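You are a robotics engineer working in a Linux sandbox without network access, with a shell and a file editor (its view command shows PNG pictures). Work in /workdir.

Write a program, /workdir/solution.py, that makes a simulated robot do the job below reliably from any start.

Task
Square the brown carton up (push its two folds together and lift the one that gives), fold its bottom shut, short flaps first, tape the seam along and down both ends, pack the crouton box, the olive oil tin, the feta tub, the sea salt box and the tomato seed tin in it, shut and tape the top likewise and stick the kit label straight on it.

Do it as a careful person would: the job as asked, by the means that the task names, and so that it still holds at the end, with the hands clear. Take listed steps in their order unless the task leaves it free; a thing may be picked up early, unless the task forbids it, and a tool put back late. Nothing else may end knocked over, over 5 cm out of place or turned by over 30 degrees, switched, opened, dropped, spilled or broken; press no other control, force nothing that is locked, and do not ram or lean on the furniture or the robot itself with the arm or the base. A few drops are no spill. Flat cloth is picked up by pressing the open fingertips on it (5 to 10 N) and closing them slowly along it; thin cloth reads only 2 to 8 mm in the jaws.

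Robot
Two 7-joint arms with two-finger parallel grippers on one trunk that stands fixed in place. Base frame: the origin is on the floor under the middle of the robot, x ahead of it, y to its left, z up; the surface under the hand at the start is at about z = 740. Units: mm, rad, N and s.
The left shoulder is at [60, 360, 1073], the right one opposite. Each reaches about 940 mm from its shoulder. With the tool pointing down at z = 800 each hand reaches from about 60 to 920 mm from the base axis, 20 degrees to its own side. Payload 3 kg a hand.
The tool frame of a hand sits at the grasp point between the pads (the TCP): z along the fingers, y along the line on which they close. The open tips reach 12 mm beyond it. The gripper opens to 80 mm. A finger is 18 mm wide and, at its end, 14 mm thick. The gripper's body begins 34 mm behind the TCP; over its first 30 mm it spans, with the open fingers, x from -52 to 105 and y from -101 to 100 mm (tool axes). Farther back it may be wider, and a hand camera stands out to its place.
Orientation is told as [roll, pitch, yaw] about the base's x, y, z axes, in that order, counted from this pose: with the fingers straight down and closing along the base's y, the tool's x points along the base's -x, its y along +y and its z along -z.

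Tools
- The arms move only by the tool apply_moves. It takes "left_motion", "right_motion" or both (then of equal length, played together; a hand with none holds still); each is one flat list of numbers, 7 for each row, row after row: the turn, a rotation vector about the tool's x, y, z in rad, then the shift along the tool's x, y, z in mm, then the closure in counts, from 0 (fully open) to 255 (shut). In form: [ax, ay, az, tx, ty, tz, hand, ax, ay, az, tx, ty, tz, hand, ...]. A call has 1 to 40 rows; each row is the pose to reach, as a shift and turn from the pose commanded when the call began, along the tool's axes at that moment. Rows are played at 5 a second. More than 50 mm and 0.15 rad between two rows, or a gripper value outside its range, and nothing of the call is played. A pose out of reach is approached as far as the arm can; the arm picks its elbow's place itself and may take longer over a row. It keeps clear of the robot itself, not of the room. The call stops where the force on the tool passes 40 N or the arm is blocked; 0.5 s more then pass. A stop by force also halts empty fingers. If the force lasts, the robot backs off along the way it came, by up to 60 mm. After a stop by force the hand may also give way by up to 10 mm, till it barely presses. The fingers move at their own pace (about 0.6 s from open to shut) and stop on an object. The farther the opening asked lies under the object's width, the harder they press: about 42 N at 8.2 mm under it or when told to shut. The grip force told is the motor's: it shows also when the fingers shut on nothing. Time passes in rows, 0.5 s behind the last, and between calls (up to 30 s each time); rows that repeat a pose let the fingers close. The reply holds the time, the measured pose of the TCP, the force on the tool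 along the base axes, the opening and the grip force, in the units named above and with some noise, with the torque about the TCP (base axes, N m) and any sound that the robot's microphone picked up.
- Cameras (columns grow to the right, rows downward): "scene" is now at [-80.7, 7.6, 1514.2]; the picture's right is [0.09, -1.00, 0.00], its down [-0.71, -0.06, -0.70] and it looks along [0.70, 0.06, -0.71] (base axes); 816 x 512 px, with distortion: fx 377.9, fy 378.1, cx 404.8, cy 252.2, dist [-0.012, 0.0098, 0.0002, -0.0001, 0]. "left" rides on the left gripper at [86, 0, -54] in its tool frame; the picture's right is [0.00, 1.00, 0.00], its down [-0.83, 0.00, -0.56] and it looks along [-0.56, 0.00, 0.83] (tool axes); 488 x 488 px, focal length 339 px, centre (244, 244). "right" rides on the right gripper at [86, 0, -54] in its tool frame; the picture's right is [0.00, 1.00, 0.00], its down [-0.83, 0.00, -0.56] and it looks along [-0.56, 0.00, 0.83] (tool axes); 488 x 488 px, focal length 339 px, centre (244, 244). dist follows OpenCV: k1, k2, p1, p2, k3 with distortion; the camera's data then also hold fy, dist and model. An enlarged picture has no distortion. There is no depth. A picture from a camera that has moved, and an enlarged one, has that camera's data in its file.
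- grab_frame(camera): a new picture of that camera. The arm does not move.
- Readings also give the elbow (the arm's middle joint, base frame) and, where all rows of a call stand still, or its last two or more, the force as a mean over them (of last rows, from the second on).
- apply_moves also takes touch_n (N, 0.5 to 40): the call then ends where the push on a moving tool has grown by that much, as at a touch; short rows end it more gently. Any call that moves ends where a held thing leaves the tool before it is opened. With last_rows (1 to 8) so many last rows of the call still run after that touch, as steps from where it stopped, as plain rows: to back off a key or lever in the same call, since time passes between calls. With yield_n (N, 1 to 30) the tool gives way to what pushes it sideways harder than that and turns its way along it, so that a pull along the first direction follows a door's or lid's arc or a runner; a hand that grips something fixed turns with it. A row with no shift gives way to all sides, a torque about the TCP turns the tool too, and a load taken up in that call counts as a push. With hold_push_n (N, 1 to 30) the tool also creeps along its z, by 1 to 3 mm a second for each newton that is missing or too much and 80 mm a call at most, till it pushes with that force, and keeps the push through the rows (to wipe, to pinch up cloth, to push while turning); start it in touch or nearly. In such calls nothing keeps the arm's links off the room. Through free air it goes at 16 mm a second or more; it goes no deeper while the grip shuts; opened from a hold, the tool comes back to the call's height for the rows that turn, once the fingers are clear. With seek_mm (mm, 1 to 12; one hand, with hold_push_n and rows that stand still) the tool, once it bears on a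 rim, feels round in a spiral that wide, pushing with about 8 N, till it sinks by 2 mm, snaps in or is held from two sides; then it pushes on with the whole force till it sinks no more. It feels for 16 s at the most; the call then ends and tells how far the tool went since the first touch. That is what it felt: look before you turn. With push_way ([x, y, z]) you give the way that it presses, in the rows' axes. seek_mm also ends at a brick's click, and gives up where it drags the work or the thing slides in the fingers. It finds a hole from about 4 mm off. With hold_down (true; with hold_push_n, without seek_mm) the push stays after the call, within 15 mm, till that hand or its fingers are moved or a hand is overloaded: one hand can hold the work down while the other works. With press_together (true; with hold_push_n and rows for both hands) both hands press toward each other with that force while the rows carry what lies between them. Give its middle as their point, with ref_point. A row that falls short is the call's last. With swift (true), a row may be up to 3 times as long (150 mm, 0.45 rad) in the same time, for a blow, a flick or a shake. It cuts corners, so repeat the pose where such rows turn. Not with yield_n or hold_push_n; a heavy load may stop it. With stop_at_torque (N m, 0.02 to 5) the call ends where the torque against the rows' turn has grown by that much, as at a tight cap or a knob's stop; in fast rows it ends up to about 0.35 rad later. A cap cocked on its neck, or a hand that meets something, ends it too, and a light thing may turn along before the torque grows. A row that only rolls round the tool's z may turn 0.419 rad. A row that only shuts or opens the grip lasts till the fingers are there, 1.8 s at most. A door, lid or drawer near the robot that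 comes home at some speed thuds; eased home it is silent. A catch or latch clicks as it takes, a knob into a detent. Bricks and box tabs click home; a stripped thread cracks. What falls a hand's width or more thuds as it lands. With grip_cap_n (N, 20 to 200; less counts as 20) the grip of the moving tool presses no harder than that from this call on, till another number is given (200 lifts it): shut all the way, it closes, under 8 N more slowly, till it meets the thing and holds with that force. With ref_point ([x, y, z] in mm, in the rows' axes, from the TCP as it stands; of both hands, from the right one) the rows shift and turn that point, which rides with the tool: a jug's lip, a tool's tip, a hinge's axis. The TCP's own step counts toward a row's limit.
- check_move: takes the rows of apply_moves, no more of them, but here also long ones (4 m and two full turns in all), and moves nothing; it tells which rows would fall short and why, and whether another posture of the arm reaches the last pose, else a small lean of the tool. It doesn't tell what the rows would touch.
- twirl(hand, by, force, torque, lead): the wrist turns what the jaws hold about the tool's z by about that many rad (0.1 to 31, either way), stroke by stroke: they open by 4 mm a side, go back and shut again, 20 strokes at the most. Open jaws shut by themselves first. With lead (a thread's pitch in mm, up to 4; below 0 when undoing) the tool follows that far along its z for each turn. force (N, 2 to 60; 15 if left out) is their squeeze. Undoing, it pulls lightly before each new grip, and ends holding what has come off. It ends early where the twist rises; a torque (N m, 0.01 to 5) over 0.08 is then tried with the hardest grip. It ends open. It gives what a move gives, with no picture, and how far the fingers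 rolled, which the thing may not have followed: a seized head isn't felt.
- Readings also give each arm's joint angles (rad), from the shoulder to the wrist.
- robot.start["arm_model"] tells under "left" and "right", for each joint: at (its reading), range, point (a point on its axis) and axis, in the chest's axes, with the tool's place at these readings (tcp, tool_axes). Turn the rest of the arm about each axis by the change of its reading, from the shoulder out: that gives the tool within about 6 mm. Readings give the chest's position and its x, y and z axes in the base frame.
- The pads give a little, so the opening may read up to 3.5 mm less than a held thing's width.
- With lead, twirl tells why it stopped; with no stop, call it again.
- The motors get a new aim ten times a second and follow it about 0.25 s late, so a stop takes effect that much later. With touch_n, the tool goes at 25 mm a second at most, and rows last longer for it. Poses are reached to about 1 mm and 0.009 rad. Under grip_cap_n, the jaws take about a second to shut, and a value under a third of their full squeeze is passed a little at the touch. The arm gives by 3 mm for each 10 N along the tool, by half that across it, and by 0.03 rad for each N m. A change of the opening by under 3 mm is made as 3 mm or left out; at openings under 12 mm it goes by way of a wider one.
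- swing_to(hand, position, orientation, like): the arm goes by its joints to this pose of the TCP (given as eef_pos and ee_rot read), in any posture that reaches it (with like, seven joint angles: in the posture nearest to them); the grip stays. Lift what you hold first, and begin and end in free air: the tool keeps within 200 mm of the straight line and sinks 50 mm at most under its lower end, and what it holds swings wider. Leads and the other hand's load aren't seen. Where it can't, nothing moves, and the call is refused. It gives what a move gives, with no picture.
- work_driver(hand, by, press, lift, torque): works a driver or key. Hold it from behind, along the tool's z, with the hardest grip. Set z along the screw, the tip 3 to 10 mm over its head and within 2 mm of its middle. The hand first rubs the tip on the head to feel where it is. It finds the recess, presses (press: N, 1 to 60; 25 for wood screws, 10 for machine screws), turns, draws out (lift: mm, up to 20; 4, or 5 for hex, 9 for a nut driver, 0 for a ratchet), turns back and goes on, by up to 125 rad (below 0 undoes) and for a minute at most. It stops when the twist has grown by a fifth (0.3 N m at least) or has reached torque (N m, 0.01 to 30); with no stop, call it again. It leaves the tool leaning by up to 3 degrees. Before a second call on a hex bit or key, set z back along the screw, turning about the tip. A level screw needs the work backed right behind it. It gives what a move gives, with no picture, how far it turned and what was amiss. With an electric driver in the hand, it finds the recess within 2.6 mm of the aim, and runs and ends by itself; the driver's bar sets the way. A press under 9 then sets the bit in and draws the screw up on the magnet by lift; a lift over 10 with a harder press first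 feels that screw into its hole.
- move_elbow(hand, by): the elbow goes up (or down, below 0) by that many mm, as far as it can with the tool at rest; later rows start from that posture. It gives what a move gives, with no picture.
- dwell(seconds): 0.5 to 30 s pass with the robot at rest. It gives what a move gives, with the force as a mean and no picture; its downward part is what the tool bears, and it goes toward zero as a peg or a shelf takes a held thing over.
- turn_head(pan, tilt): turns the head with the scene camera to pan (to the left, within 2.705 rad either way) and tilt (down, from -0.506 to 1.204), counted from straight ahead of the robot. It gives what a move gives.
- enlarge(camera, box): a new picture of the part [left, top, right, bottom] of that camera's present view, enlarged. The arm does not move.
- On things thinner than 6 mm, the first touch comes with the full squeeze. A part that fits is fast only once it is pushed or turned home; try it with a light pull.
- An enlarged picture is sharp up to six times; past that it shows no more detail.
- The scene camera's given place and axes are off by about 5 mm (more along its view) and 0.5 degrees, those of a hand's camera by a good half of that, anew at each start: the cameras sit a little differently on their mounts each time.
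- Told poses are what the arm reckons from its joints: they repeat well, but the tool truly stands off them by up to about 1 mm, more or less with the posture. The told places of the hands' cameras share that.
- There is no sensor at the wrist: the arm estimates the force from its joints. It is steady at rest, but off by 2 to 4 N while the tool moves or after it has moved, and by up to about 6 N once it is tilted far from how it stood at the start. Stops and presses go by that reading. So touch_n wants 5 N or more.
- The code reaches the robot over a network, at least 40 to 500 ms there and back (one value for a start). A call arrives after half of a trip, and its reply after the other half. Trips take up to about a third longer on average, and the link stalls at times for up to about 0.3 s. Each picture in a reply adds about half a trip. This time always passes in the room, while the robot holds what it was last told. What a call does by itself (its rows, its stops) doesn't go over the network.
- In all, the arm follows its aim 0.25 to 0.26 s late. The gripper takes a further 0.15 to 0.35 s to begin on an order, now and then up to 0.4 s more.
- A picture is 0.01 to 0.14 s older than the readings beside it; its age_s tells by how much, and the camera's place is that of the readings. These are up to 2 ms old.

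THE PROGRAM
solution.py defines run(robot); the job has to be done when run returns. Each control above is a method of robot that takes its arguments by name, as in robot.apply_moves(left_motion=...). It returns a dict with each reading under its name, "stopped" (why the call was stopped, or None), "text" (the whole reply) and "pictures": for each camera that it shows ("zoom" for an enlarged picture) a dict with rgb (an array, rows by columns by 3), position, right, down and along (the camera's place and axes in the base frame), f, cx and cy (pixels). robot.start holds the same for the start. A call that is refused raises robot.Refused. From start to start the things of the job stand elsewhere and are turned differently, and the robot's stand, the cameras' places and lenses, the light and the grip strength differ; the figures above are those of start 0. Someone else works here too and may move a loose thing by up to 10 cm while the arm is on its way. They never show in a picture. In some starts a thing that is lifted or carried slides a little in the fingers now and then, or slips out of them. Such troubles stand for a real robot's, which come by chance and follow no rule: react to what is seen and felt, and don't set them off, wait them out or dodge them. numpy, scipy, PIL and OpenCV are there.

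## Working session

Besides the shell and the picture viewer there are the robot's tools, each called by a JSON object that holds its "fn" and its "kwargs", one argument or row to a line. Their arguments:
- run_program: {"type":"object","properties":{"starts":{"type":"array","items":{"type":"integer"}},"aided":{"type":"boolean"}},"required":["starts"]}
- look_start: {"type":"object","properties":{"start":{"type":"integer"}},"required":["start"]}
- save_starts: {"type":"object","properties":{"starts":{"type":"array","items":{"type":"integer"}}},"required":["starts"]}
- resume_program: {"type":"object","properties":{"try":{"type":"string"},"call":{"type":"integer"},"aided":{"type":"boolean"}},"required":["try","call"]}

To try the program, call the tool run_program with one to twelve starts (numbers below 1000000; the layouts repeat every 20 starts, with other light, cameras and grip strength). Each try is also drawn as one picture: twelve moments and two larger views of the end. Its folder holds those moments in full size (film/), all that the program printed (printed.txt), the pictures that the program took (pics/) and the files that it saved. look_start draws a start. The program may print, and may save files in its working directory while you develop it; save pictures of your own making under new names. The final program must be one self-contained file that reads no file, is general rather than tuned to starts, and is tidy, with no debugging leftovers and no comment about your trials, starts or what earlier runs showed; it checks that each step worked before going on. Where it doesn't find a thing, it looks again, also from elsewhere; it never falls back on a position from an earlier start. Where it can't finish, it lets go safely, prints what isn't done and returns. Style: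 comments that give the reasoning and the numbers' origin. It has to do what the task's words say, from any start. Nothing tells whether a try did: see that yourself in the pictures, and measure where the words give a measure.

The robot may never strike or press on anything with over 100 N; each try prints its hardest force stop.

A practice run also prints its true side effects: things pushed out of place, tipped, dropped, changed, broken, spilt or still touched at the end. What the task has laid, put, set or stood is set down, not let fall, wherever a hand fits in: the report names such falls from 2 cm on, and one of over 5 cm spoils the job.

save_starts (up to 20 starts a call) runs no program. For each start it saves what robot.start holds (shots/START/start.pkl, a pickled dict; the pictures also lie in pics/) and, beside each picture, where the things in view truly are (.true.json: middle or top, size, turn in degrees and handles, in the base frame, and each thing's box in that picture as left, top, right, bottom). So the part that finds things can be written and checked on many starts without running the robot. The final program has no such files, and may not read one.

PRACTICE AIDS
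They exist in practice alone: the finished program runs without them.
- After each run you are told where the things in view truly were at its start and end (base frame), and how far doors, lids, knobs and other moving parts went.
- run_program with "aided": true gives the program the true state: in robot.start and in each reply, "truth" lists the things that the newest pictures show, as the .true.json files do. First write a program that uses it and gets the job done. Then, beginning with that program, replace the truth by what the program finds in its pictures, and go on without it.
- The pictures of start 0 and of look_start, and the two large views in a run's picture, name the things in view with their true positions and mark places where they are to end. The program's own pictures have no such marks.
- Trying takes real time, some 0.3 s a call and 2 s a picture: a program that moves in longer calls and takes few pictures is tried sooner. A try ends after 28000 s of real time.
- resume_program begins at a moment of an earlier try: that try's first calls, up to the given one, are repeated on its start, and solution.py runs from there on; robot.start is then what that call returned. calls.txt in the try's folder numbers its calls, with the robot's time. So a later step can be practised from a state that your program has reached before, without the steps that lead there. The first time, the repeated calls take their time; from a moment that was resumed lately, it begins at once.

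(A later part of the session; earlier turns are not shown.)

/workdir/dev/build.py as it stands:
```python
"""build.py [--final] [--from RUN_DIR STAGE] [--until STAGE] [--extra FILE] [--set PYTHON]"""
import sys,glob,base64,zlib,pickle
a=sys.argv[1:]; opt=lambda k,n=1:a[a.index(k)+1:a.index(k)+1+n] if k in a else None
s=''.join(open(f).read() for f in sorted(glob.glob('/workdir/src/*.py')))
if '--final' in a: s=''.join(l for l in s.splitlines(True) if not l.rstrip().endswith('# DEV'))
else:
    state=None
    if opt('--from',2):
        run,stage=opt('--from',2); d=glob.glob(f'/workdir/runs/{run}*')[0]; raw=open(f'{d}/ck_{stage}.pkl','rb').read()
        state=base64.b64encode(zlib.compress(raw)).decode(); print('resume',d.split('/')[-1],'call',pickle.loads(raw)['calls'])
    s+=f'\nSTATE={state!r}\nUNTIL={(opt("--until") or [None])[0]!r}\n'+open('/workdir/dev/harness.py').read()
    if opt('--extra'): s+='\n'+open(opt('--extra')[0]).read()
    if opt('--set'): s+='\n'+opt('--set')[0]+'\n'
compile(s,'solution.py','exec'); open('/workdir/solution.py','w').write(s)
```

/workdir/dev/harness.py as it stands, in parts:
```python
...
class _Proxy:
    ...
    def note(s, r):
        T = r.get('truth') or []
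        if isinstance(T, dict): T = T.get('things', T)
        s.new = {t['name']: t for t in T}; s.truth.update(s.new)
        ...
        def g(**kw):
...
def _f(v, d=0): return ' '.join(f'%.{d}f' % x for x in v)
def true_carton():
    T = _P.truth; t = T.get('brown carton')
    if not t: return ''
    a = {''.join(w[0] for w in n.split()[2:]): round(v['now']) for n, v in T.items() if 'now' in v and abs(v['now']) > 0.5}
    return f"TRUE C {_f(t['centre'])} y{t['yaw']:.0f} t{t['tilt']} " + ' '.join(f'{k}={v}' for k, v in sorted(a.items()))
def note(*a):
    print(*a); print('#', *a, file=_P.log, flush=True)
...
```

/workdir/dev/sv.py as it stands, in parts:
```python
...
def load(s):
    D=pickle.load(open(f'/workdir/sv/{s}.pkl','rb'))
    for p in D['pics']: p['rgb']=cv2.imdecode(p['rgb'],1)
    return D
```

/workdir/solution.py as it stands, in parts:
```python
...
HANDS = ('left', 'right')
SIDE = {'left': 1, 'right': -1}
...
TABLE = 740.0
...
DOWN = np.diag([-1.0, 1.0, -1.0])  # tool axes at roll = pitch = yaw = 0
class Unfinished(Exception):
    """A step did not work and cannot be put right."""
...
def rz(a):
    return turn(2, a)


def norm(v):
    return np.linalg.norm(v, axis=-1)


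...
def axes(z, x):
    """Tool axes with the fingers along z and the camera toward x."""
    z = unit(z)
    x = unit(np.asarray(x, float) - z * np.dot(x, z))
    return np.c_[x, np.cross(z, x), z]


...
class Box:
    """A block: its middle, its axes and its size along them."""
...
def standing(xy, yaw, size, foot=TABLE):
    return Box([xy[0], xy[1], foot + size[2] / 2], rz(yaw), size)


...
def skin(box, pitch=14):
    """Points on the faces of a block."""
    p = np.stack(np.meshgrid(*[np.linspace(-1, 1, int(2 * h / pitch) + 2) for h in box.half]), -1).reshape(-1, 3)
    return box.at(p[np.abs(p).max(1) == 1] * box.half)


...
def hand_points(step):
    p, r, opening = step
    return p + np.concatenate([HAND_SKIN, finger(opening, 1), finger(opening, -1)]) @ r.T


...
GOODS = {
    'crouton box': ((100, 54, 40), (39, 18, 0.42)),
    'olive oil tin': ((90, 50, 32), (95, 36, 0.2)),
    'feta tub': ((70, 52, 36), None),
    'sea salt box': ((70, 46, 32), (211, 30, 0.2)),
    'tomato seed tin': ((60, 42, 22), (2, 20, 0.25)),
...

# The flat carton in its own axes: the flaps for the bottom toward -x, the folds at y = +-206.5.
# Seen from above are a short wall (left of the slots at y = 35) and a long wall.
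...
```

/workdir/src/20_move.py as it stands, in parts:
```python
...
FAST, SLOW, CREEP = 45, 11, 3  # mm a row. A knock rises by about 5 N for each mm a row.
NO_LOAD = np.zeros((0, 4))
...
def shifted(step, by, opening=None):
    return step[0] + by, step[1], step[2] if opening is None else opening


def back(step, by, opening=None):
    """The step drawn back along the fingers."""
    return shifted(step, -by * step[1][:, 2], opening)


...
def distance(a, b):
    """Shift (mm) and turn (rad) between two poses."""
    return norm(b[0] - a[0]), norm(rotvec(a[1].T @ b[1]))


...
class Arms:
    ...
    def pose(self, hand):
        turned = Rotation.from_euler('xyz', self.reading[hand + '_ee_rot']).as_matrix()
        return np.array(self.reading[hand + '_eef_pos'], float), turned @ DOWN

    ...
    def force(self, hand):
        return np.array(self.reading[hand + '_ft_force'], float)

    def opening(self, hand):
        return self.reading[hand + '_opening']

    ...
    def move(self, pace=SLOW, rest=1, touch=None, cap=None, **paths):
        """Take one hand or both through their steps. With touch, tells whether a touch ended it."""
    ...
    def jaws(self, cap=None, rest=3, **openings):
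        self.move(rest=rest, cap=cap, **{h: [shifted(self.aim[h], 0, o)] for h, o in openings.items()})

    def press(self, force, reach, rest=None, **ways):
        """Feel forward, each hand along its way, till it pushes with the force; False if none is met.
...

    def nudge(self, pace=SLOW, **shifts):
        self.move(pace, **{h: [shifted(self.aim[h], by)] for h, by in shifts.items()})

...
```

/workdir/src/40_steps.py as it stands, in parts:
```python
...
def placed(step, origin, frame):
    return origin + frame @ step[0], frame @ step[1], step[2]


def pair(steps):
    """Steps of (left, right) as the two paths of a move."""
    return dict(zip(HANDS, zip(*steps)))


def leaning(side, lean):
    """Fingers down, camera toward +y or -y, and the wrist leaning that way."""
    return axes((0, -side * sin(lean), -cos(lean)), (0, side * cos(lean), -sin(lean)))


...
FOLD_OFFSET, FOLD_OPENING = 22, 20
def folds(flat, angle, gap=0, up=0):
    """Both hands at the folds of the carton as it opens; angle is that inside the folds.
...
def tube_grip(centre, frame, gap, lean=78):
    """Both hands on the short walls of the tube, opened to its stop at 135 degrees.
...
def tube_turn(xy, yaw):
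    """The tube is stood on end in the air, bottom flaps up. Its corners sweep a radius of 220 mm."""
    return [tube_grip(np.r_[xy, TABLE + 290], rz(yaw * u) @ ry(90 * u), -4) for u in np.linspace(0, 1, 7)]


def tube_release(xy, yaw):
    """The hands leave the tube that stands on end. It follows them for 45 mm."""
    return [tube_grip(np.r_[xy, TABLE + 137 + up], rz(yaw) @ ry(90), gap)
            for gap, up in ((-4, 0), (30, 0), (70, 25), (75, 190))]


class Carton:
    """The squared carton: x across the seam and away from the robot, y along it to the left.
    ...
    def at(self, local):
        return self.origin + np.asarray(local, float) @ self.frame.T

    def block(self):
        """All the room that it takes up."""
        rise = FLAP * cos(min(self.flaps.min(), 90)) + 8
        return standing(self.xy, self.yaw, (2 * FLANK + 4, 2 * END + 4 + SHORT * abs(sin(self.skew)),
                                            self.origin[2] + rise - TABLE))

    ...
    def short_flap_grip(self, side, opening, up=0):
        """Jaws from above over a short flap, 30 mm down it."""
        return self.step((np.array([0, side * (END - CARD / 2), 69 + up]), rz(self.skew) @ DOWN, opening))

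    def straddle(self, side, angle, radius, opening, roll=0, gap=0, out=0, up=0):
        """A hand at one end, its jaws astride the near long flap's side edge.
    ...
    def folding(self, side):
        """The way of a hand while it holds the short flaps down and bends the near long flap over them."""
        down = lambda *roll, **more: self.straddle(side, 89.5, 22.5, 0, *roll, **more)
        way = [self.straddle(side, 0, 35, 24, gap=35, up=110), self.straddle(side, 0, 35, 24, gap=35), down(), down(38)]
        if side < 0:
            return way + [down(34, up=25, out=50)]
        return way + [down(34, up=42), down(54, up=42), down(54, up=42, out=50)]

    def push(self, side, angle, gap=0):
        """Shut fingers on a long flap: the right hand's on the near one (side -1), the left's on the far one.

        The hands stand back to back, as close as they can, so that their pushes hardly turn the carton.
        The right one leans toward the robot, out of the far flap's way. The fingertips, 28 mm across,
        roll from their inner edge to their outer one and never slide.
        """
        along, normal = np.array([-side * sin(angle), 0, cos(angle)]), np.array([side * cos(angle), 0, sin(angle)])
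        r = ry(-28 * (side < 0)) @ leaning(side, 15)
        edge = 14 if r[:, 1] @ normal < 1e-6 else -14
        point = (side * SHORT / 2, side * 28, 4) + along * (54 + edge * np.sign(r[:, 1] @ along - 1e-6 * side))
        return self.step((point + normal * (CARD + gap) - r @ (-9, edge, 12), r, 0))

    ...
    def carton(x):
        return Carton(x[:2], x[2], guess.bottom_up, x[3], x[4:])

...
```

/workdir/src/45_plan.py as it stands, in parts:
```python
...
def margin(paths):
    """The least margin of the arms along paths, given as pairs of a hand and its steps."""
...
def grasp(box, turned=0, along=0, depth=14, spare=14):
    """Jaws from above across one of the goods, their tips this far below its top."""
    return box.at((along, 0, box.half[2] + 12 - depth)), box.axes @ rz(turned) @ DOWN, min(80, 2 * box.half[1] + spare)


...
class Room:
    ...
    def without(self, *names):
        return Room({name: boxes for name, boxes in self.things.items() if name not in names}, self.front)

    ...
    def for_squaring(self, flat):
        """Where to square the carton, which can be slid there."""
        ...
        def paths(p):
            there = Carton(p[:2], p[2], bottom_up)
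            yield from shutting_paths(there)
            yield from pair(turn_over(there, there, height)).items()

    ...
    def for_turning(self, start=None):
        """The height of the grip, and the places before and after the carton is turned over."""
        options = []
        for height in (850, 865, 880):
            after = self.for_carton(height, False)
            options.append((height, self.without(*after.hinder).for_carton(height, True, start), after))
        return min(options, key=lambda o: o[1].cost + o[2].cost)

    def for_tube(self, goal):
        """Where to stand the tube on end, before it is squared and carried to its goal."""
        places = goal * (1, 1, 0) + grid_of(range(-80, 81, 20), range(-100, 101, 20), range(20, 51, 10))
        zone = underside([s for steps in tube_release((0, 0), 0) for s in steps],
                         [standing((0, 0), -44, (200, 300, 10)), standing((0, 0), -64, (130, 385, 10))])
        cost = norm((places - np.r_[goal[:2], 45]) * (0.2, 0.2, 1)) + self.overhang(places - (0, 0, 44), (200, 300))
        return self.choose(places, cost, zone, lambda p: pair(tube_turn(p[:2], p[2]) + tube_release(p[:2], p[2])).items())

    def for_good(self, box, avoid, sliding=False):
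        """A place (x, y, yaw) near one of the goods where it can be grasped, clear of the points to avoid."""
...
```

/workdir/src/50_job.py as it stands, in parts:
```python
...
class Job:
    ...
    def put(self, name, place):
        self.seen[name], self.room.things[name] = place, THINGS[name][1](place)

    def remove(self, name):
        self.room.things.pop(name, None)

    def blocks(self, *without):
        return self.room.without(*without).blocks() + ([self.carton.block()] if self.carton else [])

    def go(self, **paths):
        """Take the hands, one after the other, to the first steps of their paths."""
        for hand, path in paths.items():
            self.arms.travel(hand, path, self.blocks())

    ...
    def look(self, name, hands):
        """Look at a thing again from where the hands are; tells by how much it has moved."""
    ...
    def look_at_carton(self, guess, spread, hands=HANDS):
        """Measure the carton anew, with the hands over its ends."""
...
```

```bash
cd /workdir; python - <<'E'
s=open('src/40_steps.py').read()
s=s.replace("edge = 14 if r[:, 1] @ normal < 1e-6 else -14","edge = -14 if r[:, 1] @ normal > -0.01 else 14").replace("along * (54 + edge * np.sign(r[:, 1] @ along - 1e-6 * side))","along * (54 - edge)")
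open('src/40_steps.py','w').write(s)
s=open('src/20_move.py').read()
a=s.index('    def nudge(')
s=s[:a]+'''    def settle(self, limit, **goals):
        """Make up for the arms' give: aim beyond the goals, by up to the limit, till they are reached."""
        for _ in range(4):
            miss = {h: goal[0] - self.pose(h)[0] for h, goal in goals.items()}
            if max(norm(m) for m in miss.values()) < 1:
                break
            for h, goal in goals.items():
                beyond = self.aim[h][0] + miss[h] - goal[0]
                miss[h] = shifted(goal, beyond * min(1, limit / (norm(beyond) + 1e-6)))
            self.move(CREEP, **{h: [step] for h, step in miss.items()})

'''+s[a:]
open('src/20_move.py','w').write(s)
E
cat > src/55_goods.py <<'E'


# ---------------------------------------------------------------------------------------------
# Handling the goods

CARRY_LEVEL = TABLE + 270  # the goods then pass over the open flaps
GENTLE = 20  # the lightest grip there is; the goods are light cartons and tubs


def drag(arms, force, **paths):
    """Press on a thing with the fingertips and draw it along: they hold better than the table does."""
    arms.move(25, **{h: [shifted(p[0], 14 * Z)] for h, p in paths.items()})
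    arms.move(CREEP, **{h: [shifted(p[0], 4 * Z)] for h, p in paths.items()})
    if arms.press(force, 16, **{h: -Z for h in paths}):
        arms.move(**{h: [shifted(s, arms.aim[h][0] - p[0][0]) for s in p] for h, p in paths.items()})
    arms.nudge(**{h: 12 * Z for h in paths})
    arms.nudge(FAST, **{h: 90 * Z for h in paths})


def gap_to(blocks, *steps):
    points = np.concatenate([hand_points(s) for s in steps])
    return min(box.distance(points).min() for box in blocks)


def hand_for(box):
    return 'left' if box.centre[1] > -60 else 'right'


def easiest(hand, options, blocks):
    """Of several paths, the one with most room for the hand and most freedom for the arm."""
    def worth(path):
        return min(gap_to(blocks, *path), 14) + 25 * min(margin([(hand, [shifted(path[0], 70 * Z)] + path)]), 0.4)

    return max(options, key=worth)


def draw_out(job, name):
    """Slide one of the goods to where the hand has room to grasp it."""
    box, hand = job.seen[name], hand_for(job.seen[name])
    goal = job.room.without(name).for_good(box, np.r_[job.clutter, skin(job.carton.block()) if job.carton else job.clutter],
                                           sliding=True)
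    by = np.r_[goal[:2] - box.centre[:2], 0]
    presses = [(box.at((0, 0, box.half[2] + 12)), rz(yaw) @ DOWN, 12) for yaw in range(-180, 180, 15)]
    path = easiest(hand, [[p, shifted(p, by)] for p in presses], job.blocks(name))
    job.go(**{hand: [shifted(path[0], 70 * Z)] + path})
    if job.look(name, [hand]) < 12:
        box = job.seen[name]
        drag(job.arms, 6, **{hand: [shifted(p, box.at((0, 0, box.half[2] + 12)) - path[0][0]) for p in path]})
        job.put(name, Box(box.centre + by, box.axes, 2 * box.half))


def pick(job, name):
    """Take one of the goods from the table. Returns the hand, and the thing's block in its tool axes."""
    arms = job.arms
    for _ in range(7):
        hand = hand_for(job.seen[name])

        def grasps():
            return [[grasp(job.seen[name], turned)] for turned in (0, 180)]

        step = easiest(hand, grasps(), job.blocks(name))[0]
        if gap_to(job.blocks(name), step) < 7:
            draw_out(job, name)
            continue
        job.go(**{hand: [shifted(step, 70 * Z), step]})
        arms.jaws(rest=0, cap=200, **{hand: step[2]})
        if job.look(name, [hand]) > 25:
            continue
        box, step = job.seen[name], min(grasps(), key=lambda g: distance(g[0], step)[1])[0]
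        if gap_to(job.blocks(name), step) < 4:
            continue
        arms.move(25, **{hand: [shifted(step, 45 * Z), shifted(step, 24 * Z)]})
        if not arms.move(touch=10, **{hand: [step]}):
            arms.jaws(cap=GENTLE, **{hand: 0})
            if abs(arms.opening(hand) + 1.5 - 2 * box.half[1]) < 5:
                p, r = arms.pose(hand)
                job.remove(name)
                arms.load[hand] = np.array([[0, 0, 14, norm(box.half)]])
                arms.move(**{hand: [shifted(step, 20 * Z, 0)]})
                arms.nudge(FAST, **{hand: Z * (TABLE + 170 - step[0][2])})
                return hand, Box((box.centre - p) @ r * (1, 0, 1), r.T @ box.axes, 2 * box.half)
            arms.jaws(**{hand: step[2]})
        arms.nudge(25, **{hand: 70 * Z})
    raise Unfinished(f'cannot pick up the {name}')


def let_go(arms, hand, opening):
    arms.jaws(**{hand: opening})
    arms.load[hand] = NO_LOAD


def set_aside(job, name, zone):
    """Put one of the goods down where it is out of the way of the work."""
    arms = job.arms
    hand, held = pick(job, name)
    size = 2 * held.half
    goal = job.room.for_good(job.seen[name], np.r_[job.clutter, zone])
    box = standing(goal, goal[2], size)
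    step = easiest(hand, [[grasp(box, turned)] for turned in (0, 180)], job.blocks())[0]
    job.go(**{hand: [shifted(step, 70 * Z, 0), step]})
    arms.move(25, **{hand: [shifted(step, 15 * Z, 0)]})
    arms.move(CREEP, touch=8, **{hand: [shifted(step, 0, 0)]})
    let_go(arms, hand, step[2])
    arms.nudge(25, **{hand: 70 * Z})
    job.put(name, box)
E
cat > src/60_erect.py <<'E'


# ---------------------------------------------------------------------------------------------
# Squaring the carton up

def make_room(job):
    """Choose the places of the whole job, clear them, and slide the flat carton to the first one."""
    flat, room = job.seen['flat carton'], job.room.without('flat carton')
    squaring = room.for_squaring(flat)
    room = room.without(*squaring.hinder)
    _, before, after = room.for_turning()
    tube = room.without(*before.hinder, *after.hinder).for_tube(before.place)
    job.tube_place, job.work_place = tube.place, before.place
    choices = squaring, before, after, tube
    note('plan', *[f'[{_f(c.place)}] {c.cost:.0f} {c.hinder or ""}' for c in choices], 'flat', _f(flat))  # DEV
    for name in GOODS:
        if any(name in c.hinder for c in choices):
            set_aside(job, name, np.concatenate([c.zone for c in choices]))
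    if norm(squaring.place - flat) > 0:
        def presses(place):
            return [placed(((0, s * 110, TABLE + 24), leaning(s, 0), FOLD_OPENING), np.r_[place[:2], 0], rz(place[2]))
                    for s in (1, -1)]

        job.go(**pair([[shifted(s, 90 * Z) for s in presses(flat)], presses(flat), presses(squaring.place)]))
        if job.look('flat carton', HANDS) < 15:
            drag(job.arms, 7, **pair([presses(p) for p in np.linspace(job.seen['flat carton'], squaring.place, 5)]))
            job.put('flat carton', squaring.place)


def open_tube(job):
    """Push the folds together till the tube is at its stop, and hold it by its short walls."""
    arms, flat = job.arms, job.seen['flat carton']
    arms.move(25, **pair([folds(flat, 2, 8, 60), folds(flat, 2, 8, 12)]))
    arms.move(CREEP, **pair([folds(flat, 2, 8), folds(flat, 2)]))
    try:
        arms.move(**pair([folds(flat, angle) for angle in np.linspace(2, 30, 12)]))
    except Stopped:
        return False
    arms.move(**pair([folds(flat, angle) for angle in np.linspace(34, 126, 24)]))
    middle = np.r_[flat[:2], TABLE + 175] + rz(flat[2]) @ (0, 50, 0)
    arms.move(**pair([tube_grip(middle, rz(flat[2]), 8)]))
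    free = {h: arms.force(h) for h in HANDS}
    arms.move(CREEP, **pair([tube_grip(middle, rz(flat[2]), -4)]))
    note('tube grip', [_f((arms.force(h) - free[h]) @ rz(flat[2])) for h in HANDS])  # DEV
    return True


def square_up(job):
    """Open the flat carton and stand it on its top flaps."""
    arms = job.arms
    for _ in range(5):
        make_room(job)
        flat, (*xy, yaw) = job.seen['flat carton'], job.tube_place
        job.go(**pair([folds(flat, 2, 8, 110)] + [folds(flat, angle) for angle in (2, 55, 90, 126)]
                      + tube_turn(xy, yaw) + tube_release(xy, yaw)))
        moved = job.look('flat carton', HANDS)
        note('flat', _f(job.seen['flat carton'], 1), 'moved %.1f' % moved, true_carton())  # DEV
        if moved > 9:
            continue
        if open_tube(job):
            break
        arms.move(**pair([folds(flat, 2, 8, 5), folds(flat, 2, 8, 110)]))
    else:
        raise Unfinished('the carton does not open')
    job.remove('flat carton')
    arms.nudge(**{h: 60 * Z for h in HANDS})
    arms.move(15, **pair(tube_turn(xy, yaw)))
    stood, *away = tube_release(xy, yaw)
    arms.move(20, rest=0, **pair([[shifted(s, 14 * Z) for s in stood]]))
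    arms.move(CREEP, **pair([stood]))
    arms.move(**pair(away[:2]))
    arms.move(FAST, **pair(away[2:]))
    # Let go, the tube springs back to about 103 degrees.
    job.carton = Carton(xy, yaw - 43, True, 13)


def carry_square(job, goal):
    """Take the carton by its short flaps, pull it square and set it down at the goal."""
    arms, c = job.arms, job.carton

    def grips(carton, opening, up=0):
        return [carton.short_flap_grip(SIDE[h], opening, up) for h in HANDS]

    now = np.r_[c.xy, c.yaw, c.skew]
    way = [Carton(x[:2], x[2], c.bottom_up, x[3]) for x in np.linspace(now, np.r_[goal, 0], 8)]
    job.go(**pair([grips(c, 48, 60), grips(c, 48), grips(way[-1], 48)]))
    arms.jaws(rest=0, cap=200, left=48, right=48)
    arms.move(20, **pair([grips(c, 48)]))
    arms.jaws(left=0, right=0)
    if all(1 < arms.opening(h) < 6 for h in HANDS):
        arms.move(**pair([grips(there, 0, 9) for there in way]))
        arms.move(CREEP, **pair([grips(way[-1], 0)]))
        job.carton = way[-1]
    arms.jaws(left=40, right=40)
    arms.nudge(25, left=60 * Z, right=60 * Z)


def stand_square(job):
    for _ in range(4):
        c = job.look_at_carton(job.carton, (10, 5, 5, 4))
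        if abs(c.skew) < 2.5 and norm((np.r_[c.xy, c.yaw] - job.work_place) * (1, 1, 2)) < 12:
            return
        carry_square(job, job.work_place)
    raise Unfinished('the carton does not stay square')
E
cat > src/65_shut.py <<'E'


# ---------------------------------------------------------------------------------------------
# Shutting and taping

def fold_flaps(job):
    """Fold the short flaps, then the long ones over them.

    A long flap jams on the short ones' side edges unless these are right down, and all spring back.
    So each hand holds a short flap down with one finger while its jaws bend the near long flap over.
    """
    arms, c = job.arms, job.carton

    def both(*pose, **more):
        return [c.straddle(SIDE[h], *pose, **more) for h in HANDS]

    def edge(hand, opening, roll, **more):
        return c.straddle(SIDE[hand], 89.5, 22.5, opening, roll, **more)

    job.go(**{h: c.folding(SIDE[h]) for h in HANDS})
    arms.jaws(rest=0, cap=200, left=24, right=24)
    arms.move(25, **pair([both(0, 35, 24, gap=35)]))
    arms.move(**pair([both(0, 35, 24, gap=6)] + [both(a, 35, 24) for a in range(0, 26, 5)]))
    arms.jaws(left=7, right=7)
    arms.move(**pair([both(a, np.interp(a, (25, 70, 89.5), (35, 19, 22.5)), 7) for a in np.linspace(30, 89.5, 13)]))
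    arms.jaws(left=0, right=0)
    note('fold grip', arms.opening('left'), arms.opening('right'), true_carton())  # DEV
    arms.move(**pair([both(89.5, 22.5, 0, roll) for roll in np.linspace(0, 38, 11)]))
    # The long flap now holds the short ones. The left hand takes it higher up and bends it further.
    arms.jaws(left=12)
    arms.move(left=[edge('left', 12, 34, up=up) for up in (5, 12, 25, 42)])
    arms.jaws(left=0)
    arms.jaws(right=12)
    arms.move(right=[edge('right', 12, 34, up=up) for up in (5, 12, 25)] + [edge('right', 20, 34, up=25, out=50)])
    arms.move(left=[edge('left', 0, roll, up=42) for roll in (40, 45, 50, 54)])
    # The right hand takes the flap over, shuts it, and pins the carton down against the next push.
    arms.move(FAST, right=[shifted(arms.aim['right'], 110 * Z, 0), shifted(c.push(-1, 53, 50), c.frame @ (0, -90, 50)),
                           c.push(-1, 53, 30)])
    arms.move(right=[c.push(-1, 53, gap) for gap in (8, 4, 0)])
    arms.jaws(left=22)
    arms.move(left=[edge('left', 22, 54, up=42, out=50)])
    arms.move(right=[c.push(-1, a) for a in range(55, 91, 5)] + [c.push(-1, 90, gap) for gap in (-3, -6)])
    arms.move(FAST, left=[shifted(arms.aim['left'], 130 * Z, 0), shifted(c.push(1, 0, 25), c.frame @ (0, 90, 70)),
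                          shifted(c.push(1, 0, 25), 50 * Z), c.push(1, 0, 20)])
    arms.move(left=[c.push(1, 0, 6)] + [c.push(1, a) for a in range(0, 91, 5)] + [c.push(1, 90, -3)])
    note('folded', _f(arms.force('left')), '|', _f(arms.force('right')), true_carton())  # DEV
    arms.move(**pair([[c.push(SIDE[h], a) for h in HANDS] for a in range(88, 29, -5)]))
    arms.move(25, **{h: [shifted(c.push(SIDE[h], 30, 15), c.frame @ (0, SIDE[h] * 40, 80))] for h in HANDS})


def shut(job):
    """Creased to 90 degrees, the long flaps spring back half way; that keeps the short ones down."""
    fold_flaps(job)
    c = job.carton
    job.look_at_carton(Carton(c.xy, c.yaw, c.bottom_up, 0, (45, 45, 85, 85)), (7, 4, 1, 7))


def shut_bottom(job):
    stand_square(job)
    shut(job)
E
cat > src/90_run.py <<'E'


STAGES = ((survey, 'finding the things'), (square_up, 'squaring the carton'), (shut_bottom, 'folding the bottom'))
E
./py dev/build.py && wc solution.py
```

```text
 1896 12048 90149 solution.py
```

{"fn": "run_program", "kwargs": {
  "starts": [0],
  "aided": true
}}

```text
start 0: the program ran to its end; ended at 232 s after 128 calls; force stops 0; side effects: kit carton front bottom is still touched; picture: runs/065_start0/film.png
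truly, at the start (base frame, mm): brown carton middle [610.0, 75.0, 742.0], turned -96.0 degrees; crouton box middle [492.0, 321.0, 760.0], turned -22.0 degrees; brown carton inside top [565.0, 80.0, 828.0], turned -96.0 degrees; olive oil tin middle [587.0, 469.0, 756.0], turned -142.0 degrees; feta tub middle [619.0, 351.0, 758.0], turned -16.0 degrees; sea salt box middle [459.0, 484.0, 756.0], turned -13.0 degrees; tomato seed tin middle [615.0, -459.0, 751.0], turned -80.0 degrees; kit label middle [745.0, 386.0, 815.0], turned -123.0 degrees; brown carton back bottom flap middle [499.0, -84.0, 752.0], turned to 0.0 degrees (shut 90.0, open 0.0); brown carton right bottom flap middle [499.0, -120.0, 745.0], turned to -0.0 degrees (shut 90.0, open 0.0); brown carton back wall middle [592.0, -94.0, 752.0], turned to 178.0 degrees (shut 90.0, open 0.0); brown carton front bottom flap middle [516.0, 85.0, 742.0], turned to 0.0 degrees (shut 90.0, open 0.0); brown carton left bottom flap middle [524.0, 119.0, 749.0], turned to 0.0 degrees (shut 90.0, open 0.0); folded green t-shirt middle [566.0, 685.0, 771.0], turned -89.0 degrees; brown carton left wall middle [613.0, 110.0, 749.0], turned to 2.0 degrees (shut 90.0, open 0.0); brown carton back top flap middle [686.0, -103.0, 752.0], turned to 0.0 degrees (shut 90.0, open 0.0)
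truly, at the end (base frame, mm): brown carton middle [531.0, -9.0, 878.0], turned -69.0 degrees; crouton box middle [492.0, 321.0, 760.0], turned -22.0 degrees; brown carton inside top [612.0, 22.0, 922.0], turned -69.0 degrees; olive oil tin middle [587.0, 469.0, 756.0], turned -142.0 degrees; feta tub middle [619.0, 351.0, 758.0], turned -16.0 degrees; sea salt box middle [459.0, 484.0, 756.0], turned -13.0 degrees; tomato seed tin middle [615.0, -459.0, 751.0], turned -80.0 degrees; kit label middle [745.0, 386.0, 815.0], turned -123.0 degrees; brown carton left bottom flap middle [584.0, 96.0, 926.0], turned to 87.4 degrees (shut 90.0, open 0.0); brown carton left wall middle [568.0, 136.0, 877.0], turned to 90.1 degrees (shut 90.0, open 0.0); brown carton front bottom flap middle [564.0, 3.0, 955.0], turned to 53.1 degrees (shut 90.0, open 0.0); brown carton back bottom flap middle [694.0, 54.0, 970.0], turned to 0.0 degrees (shut 90.0, open 0.0); brown carton right bottom flap middle [640.0, -51.0, 926.0], turned to 87.6 degrees (shut 90.0, open 0.0); brown carton left top flap middle [567.0, 136.0, 787.0], turned to 0.0 degrees (shut 90.0, open 0.0); brown carton back wall middle [693.0, 53.0, 876.0], turned to 89.9 degrees (shut 90.0, open 0.0); brown carton right wall middle [655.0, -92.0, 877.0], turned to 90.1 degrees (shut 90.0, open 0.0)
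truly, parts that move: brown carton back bottom flap turns from 90 (shut) to 0 (open) degrees: 0 at the start, 0 to 0 on the way, 0 at the end; brown carton right bottom flap turns from 90 (shut) to 0 (open) degrees: -0 at the start, -0 to 100.4 on the way, 87.6 at the end; brown carton back wall turns from 90 (shut) to 0 (open) degrees: 178 at the start, 45 to 178 on the way, 89.9 at the end; brown carton front bottom flap turns from 90 (shut) to 0 (open) degrees: 0 at the start, 0 to 53.1 on the way, 53.1 at the end; brown carton left bottom flap turns from 90 (shut) to 0 (open) degrees: 0 at the start, 0 to 103.9 on the way, 87.4 at the end; brown carton left wall turns from 90 (shut) to 0 (open) degrees: 2 at the start, 2 to 135 on the way, 90.1 at the end; brown carton back top flap turns from 90 (shut) to 0 (open) degrees: 0 at the start, 0 to 0.2 on the way, 0.2 at the end; brown carton right wall turns from 90 (shut) to 0 (open) degrees: 2 at the start, 2 to 135 on the way, 90.1 at the end
plan [621 32 8] 48  [610 20 20] 12  [610 0 20] 11  [550 20 40] 13  flat 601 -8 -6
flat 616.6 27.6 5.0 moved 19.2 TRUE C 609 111 742 y-85 t0 bw=178 lw=2 rw=2
plan [617 28 5] 0  [610 20 20] 12  [610 0 20] 11  [550 20 40] 13  flat 617 28 5
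flat 616.5 27.5 5.1 moved 0.3 TRUE C 609 111 742 y-85 t0 bw=178 lw=2 rw=2
tube grip ['-1 7 1', '-1 -7 3']
carton 554 22 1.0 11.5 -0 0 0 0 q0.66 TRUE C 469 2 876 y-89 t90 bw=78 lw=102 rw=102
carton 610 20 20.5 -0.6 -0 0 0 0 q0.65 TRUE C 529 -11 876 y-70 t90 bw=90 lw=90 rw=90
fold grip 3.4 3.4 TRUE C 528 -10 876 y-69 t90 bw=90 lbf=83 lw=88 rbf=78 rw=88
FAILED in shut_bottom call 127 Stopped('out of reach') ['shut_bottom:1809', 'shut:1802', 'fold_flaps:1786', 'move:409']
calls 128 refused 0 t 232.3
```

```bash
cd /workdir; tail -1 runs/065_start0/calls.txt; sed -n '/square_up/,$p' runs/065_start0/log.txt | cut -c1-190 | grep -v "^[0-9]* hand<\|scene<" | awk 'NR>0' | sed 's/<square_up//; s/<shut<shut_bottom//; s/<stand_square<shut_bottom//; s/<make_room//' | tail -78 | cut -c1-150
```

```text
128 232.4 s enlarge
50 move<travel<go t86.5 l:576 245 865 F -1 -1 2 o21 r:630 -188 866 F -0 2 2 o20
51 swing<travel<go t87.5 l:575 245 864 F -0 -1 2 o21 r:614 -192 866 F -0 1 1 o20
52 move<travel<go t88.5 l:575 245 864 F -0 -1 2 o21 r:614 -192 866 F -0 1 1 o20
# flat 616.5 27.5 5.1 moved 0.3 TRUE C 609 111 742 y-85 t0 bw=178 lw=2 rw=2
55 move<open_tube t90.6 l:575 246 765 F -2 -2 2 o21 r:613 -193 768 F -0 0 2 o20
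56 move<open_tube t92.7 l:575 239 754 F -2 7 2 o21 r:613 -188 756 F 1 -7 3 o20
57 move<open_tube t95.9 l:575 245 753 F -3 14 1 o21 r:613 -172 835 F 1 -15 3 o20
58 move<open_tube t104.4 l:581 175 918 F -1 5 3 o21 r:601 -48 909 F 1 -3 1 o20
59 move<open_tube t105.2 l:581 176 918 F -1 5 3 o21 r:601 -48 909 F 1 -3 1 o20
60 move<open_tube t108.5 l:580 185 916 F 0 3 5 o21 r:600 -35 900 F -1 0 -1 o20
61 move<open_tube t110.2 l:581 176 916 F -1 10 6 o21 r:600 -26 901 F -2 -7 2 o20
# tube grip ['-1 7 1', '-1 -7 3']
62 move<nudge t112.2 l:582 176 976 F 0 10 3 o21 r:600 -26 959 F -0 -8 -4 o20
63 move t118.2 l:488 99 1051 F -5 11 4 o21 r:605 -67 1051 F 1 -6 -1 o20
64 move t120.1 l:486 97 913 F -3 8 6 o21 r:604 -68 913 F 0 -4 -1 o20
65 move t121.9 l:487 97 898 F -3 8 9 o20 r:605 -67 898 F 3 -5 2 o20
66 move t125.2 l:440 153 924 F 0 2 6 o21 r:650 -121 924 F -4 3 -1 o20
67 move t126.9 l:437 157 1089 F -0 2 5 o21 r:653 -124 1089 F -5 1 2 o20
##### shut_bottom
68 swing<travel<go<look_at_carton t128.5 l:491 263 1143 F 1 1 2 o21 r:653 -124 1088 F -4 0 1 o20
69 swing<travel<go<look_at_carton t130.2 l:511 268 1116 F 1 1 4 o21 r:653 -124 1088 F -4 1 -1 o20
70 swing<travel<go<look_at_carton t131.7 l:485 321 1086 F 0 0 4 o21 r:653 -124 1089 F -4 1 1 o20
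71 swing<travel<go<look_at_carton t133.1 l:560 210 1088 F -1 1 3 o21 r:653 -125 1089 F -3 1 1 o20
72 move<travel<go<look_at_carton t134.6 l:560 209 1088 F -0 1 2 o80 r:653 -124 1089 F -4 1 1 o20
73 swing<travel<go<look_at_carton t137.0 l:560 209 1088 F 0 1 2 o80 r:688 -345 1026 F -1 1 1 o20
74 swing<travel<go<look_at_carton t139.5 l:560 209 1088 F 1 1 1 o80 r:566 -667 1134 F -1 2 2 o20
75 swing<travel<go<look_at_carton t142.1 l:560 209 1088 F 0 1 1 o80 r:540 -171 1087 F -0 0 1 o20
76 move<travel<go<look_at_carton t144.3 l:560 209 1088 F 0 1 1 o80 r:540 -168 1088 F -1 0 2 o80
# carton 554 22 1.0 11.5 -0 0 0 0 q0.66 TRUE C 469 2 876 y-89 t90 bw=78 lw=102 rw=102
80 swing<travel<go<carry_square t146.7 l:579 354 1220 F 1 -2 1 o80 r:540 -168 1088 F -1 -0 2 o80
81 swing<travel<go<carry_square t148.7 l:523 476 1362 F -1 -0 2 o80 r:540 -168 1088 F -0 0 2 o80
82 swing<travel<go<carry_square t150.6 l:552 143 1051 F -0 0 2 o80 r:540 -169 1088 F -1 1 2 o80
83 move<travel<go<carry_square t152.1 l:552 144 1052 F -0 -0 1 o48 r:540 -169 1088 F -1 1 2 o80
84 swing<travel<go<carry_square t153.8 l:552 144 1052 F -0 -0 1 o48 r:628 -363 1093 F 1 1 1 o80
85 swing<travel<go<carry_square t156.2 l:552 144 1052 F -1 -0 0 o48 r:638 -581 1096 F -0 1 2 o80
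86 swing<travel<go<carry_square t158.7 l:552 144 1052 F 0 -0 0 o48 r:556 -100 1052 F -1 1 2 o80
87 move<travel<go<carry_square t160.9 l:552 144 1052 F 0 0 0 o48 r:556 -99 1052 F -0 0 1 o48
88 move<jaws<carry_square t161.6 l:552 144 1052 F 0 0 0 o48 r:556 -99 1052 F 0 0 1 o48
89 move<carry_square t163.2 l:552 143 992 F -0 1 2 o48 r:555 -100 991 F 1 0 2 o48
90 move<jaws<carry_square t165.2 l:552 143 992 F -1 3 2 o3 r:555 -100 991 F 2 -1 3 o3
91 move<carry_square t168.9 l:568 134 1000 F -1 1 1 o3 r:651 -94 999 F -2 -1 2 o3
92 move<carry_square t170.2 l:568 134 992 F 1 0 3 o3 r:651 -95 991 F -0 2 3 o3
93 move<jaws<carry_square t172.2 l:568 133 992 F 1 1 1 o40 r:651 -95 991 F -0 1 2 o40
94 move<nudge<carry_square t173.6 l:568 134 1052 F -0 1 -0 o40 r:651 -94 1051 F 0 1 1 o40
95 swing<travel<go<look_at_carton t175.3 l:554 165 1085 F -1 -0 1 o40 r:651 -94 1051 F -0 0 1 o40
96 swing<travel<go<look_at_carton t177.0 l:545 198 1088 F 0 -1 1 o40 r:651 -94 1051 F 0 1 0 o40
97 move<travel<go<look_at_carton t178.0 l:545 199 1087 F 0 -1 1 o80 r:651 -94 1051 F 0 1 0 o40
98 swing<travel<go<look_at_carton t180.7 l:545 199 1087 F -0 -0 1 o80 r:740 -394 1058 F 1 0 2 o40
99 swing<travel<go<look_at_carton t182.6 l:545 198 1087 F -0 0 0 o80 r:686 -706 1084 F -0 0 3 o40
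100 swing<travel<go<look_at_carton t184.4 l:545 199 1087 F -0 0 1 o80 r:674 -156 1088 F -1 0 0 o40
101 move<travel<go<look_at_carton t186.1 l:545 199 1087 F -0 0 1 o80 r:676 -161 1088 F -1 1 2 o80
# carton 610 20 20.5 -0.6 -0 0 0 0 q0.65 TRUE C 529 -11 876 y-70 t90 bw=90 lw=90 rw=90
105 swing<travel<go<fold_flaps t188.5 l:577 310 1001 F 1 2 4 o80 r:676 -161 1088 F -0 1 2 o80
106 swing<travel<go<fold_flaps t190.2 l:566 402 962 F 1 1 2 o80 r:676 -161 1088 F 0 -0 2 o80
107 swing<travel<go<fold_flaps t191.9 l:528 484 964 F -0 3 3 o80 r:676 -161 1088 F 0 0 1 o80
108 swing<travel<go<fold_flaps t193.7 l:469 152 1081 F -0 2 3 o80 r:676 -161 1088 F -1 1 1 o80
109 move<travel<go<fold_flaps t195.2 l:468 153 1080 F -0 2 4 o25 r:676 -161 1088 F -0 1 0 o80
110 swing<travel<go<fold_flaps t197.1 l:469 153 1080 F 1 3 4 o25 r:629 -169 1060 F 1 0 -0 o80
111 swing<travel<go<fold_flaps t198.9 l:469 153 1080 F 1 3 5 o25 r:598 -169 1059 F -1 0 1 o80
112 swing<travel<go<fold_flaps t200.7 l:469 153 1080 F 1 3 4 o25 r:590 -172 1080 F -1 -1 0 o80
113 move<travel<go<fold_flaps t201.7 l:469 153 1080 F 1 3 4 o25 r:590 -172 1082 F -2 1 0 o24
114 move<jaws<fold_flaps t202.4 l:468 153 1080 F 1 3 4 o25 r:589 -172 1082 F -2 1 0 o24
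115 move<fold_flaps t204.2 l:468 152 972 F 0 2 4 o25 r:589 -172 970 F -2 0 1 o24
116 move<fold_flaps t206.8 l:488 100 970 F -2 8 6 o25 r:571 -121 970 F 0 -5 1 o24
117 move<jaws<fold_flaps t208.5 l:488 100 970 F -2 8 6 o8 r:570 -121 970 F -1 -4 1 o6
118 move<fold_flaps t211.9 l:492 88 942 F 0 4 13 o7 r:566 -109 943 F 1 -1 9 o6
119 move<jaws<fold_flaps t213.6 l:492 87 942 F -1 3 12 o3 r:566 -108 943 F 1 -1 9 o3
# fold grip 3.4 3.4 TRUE C 528 -10 876 y-69 t90 bw=90 lbf=83 lw=88 rbf=78 rw=88
120 move<fold_flaps t216.6 l:501 91 940 F 1 2 13 o3 r:573 -106 941 F -2 -0 7 o4
121 move<jaws<fold_flaps t218.2 l:501 91 942 F 1 2 20 o11 r:573 -106 940 F -2 -1 6 o4
122 move<fold_flaps t220.1 l:521 99 973 F -0 2 4 o12 r:573 -105 940 F -4 0 7 o3
123 move<jaws<fold_flaps t221.9 l:521 99 973 F 1 2 4 o3 r:572 -105 940 F -4 -0 7 o4
124 move<jaws<fold_flaps t224.5 l:521 99 974 F 0 4 5 o3 r:572 -105 942 F -2 -1 5 o12
125 move<fold_flaps t227.1 l:521 99 973 F -0 2 6 o3 r:603 -147 959 F -2 1 -1 o20
126 move<fold_flaps t229.2 l:534 104 960 F 1 3 8 o3 r:603 -147 959 F -2 1 -0 o20
127 move<fold_flaps t232.3 l:534 104 961 F 2 3 5 o3 r:596 -141 1066 F -1 -1 0 o0
# FAILED in shut_bottom call 127 Stopped('out of reach') ['shut_bottom:1809', 'shut:1802', 'fold_flaps:1786', 'move:409']
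128 film 
```

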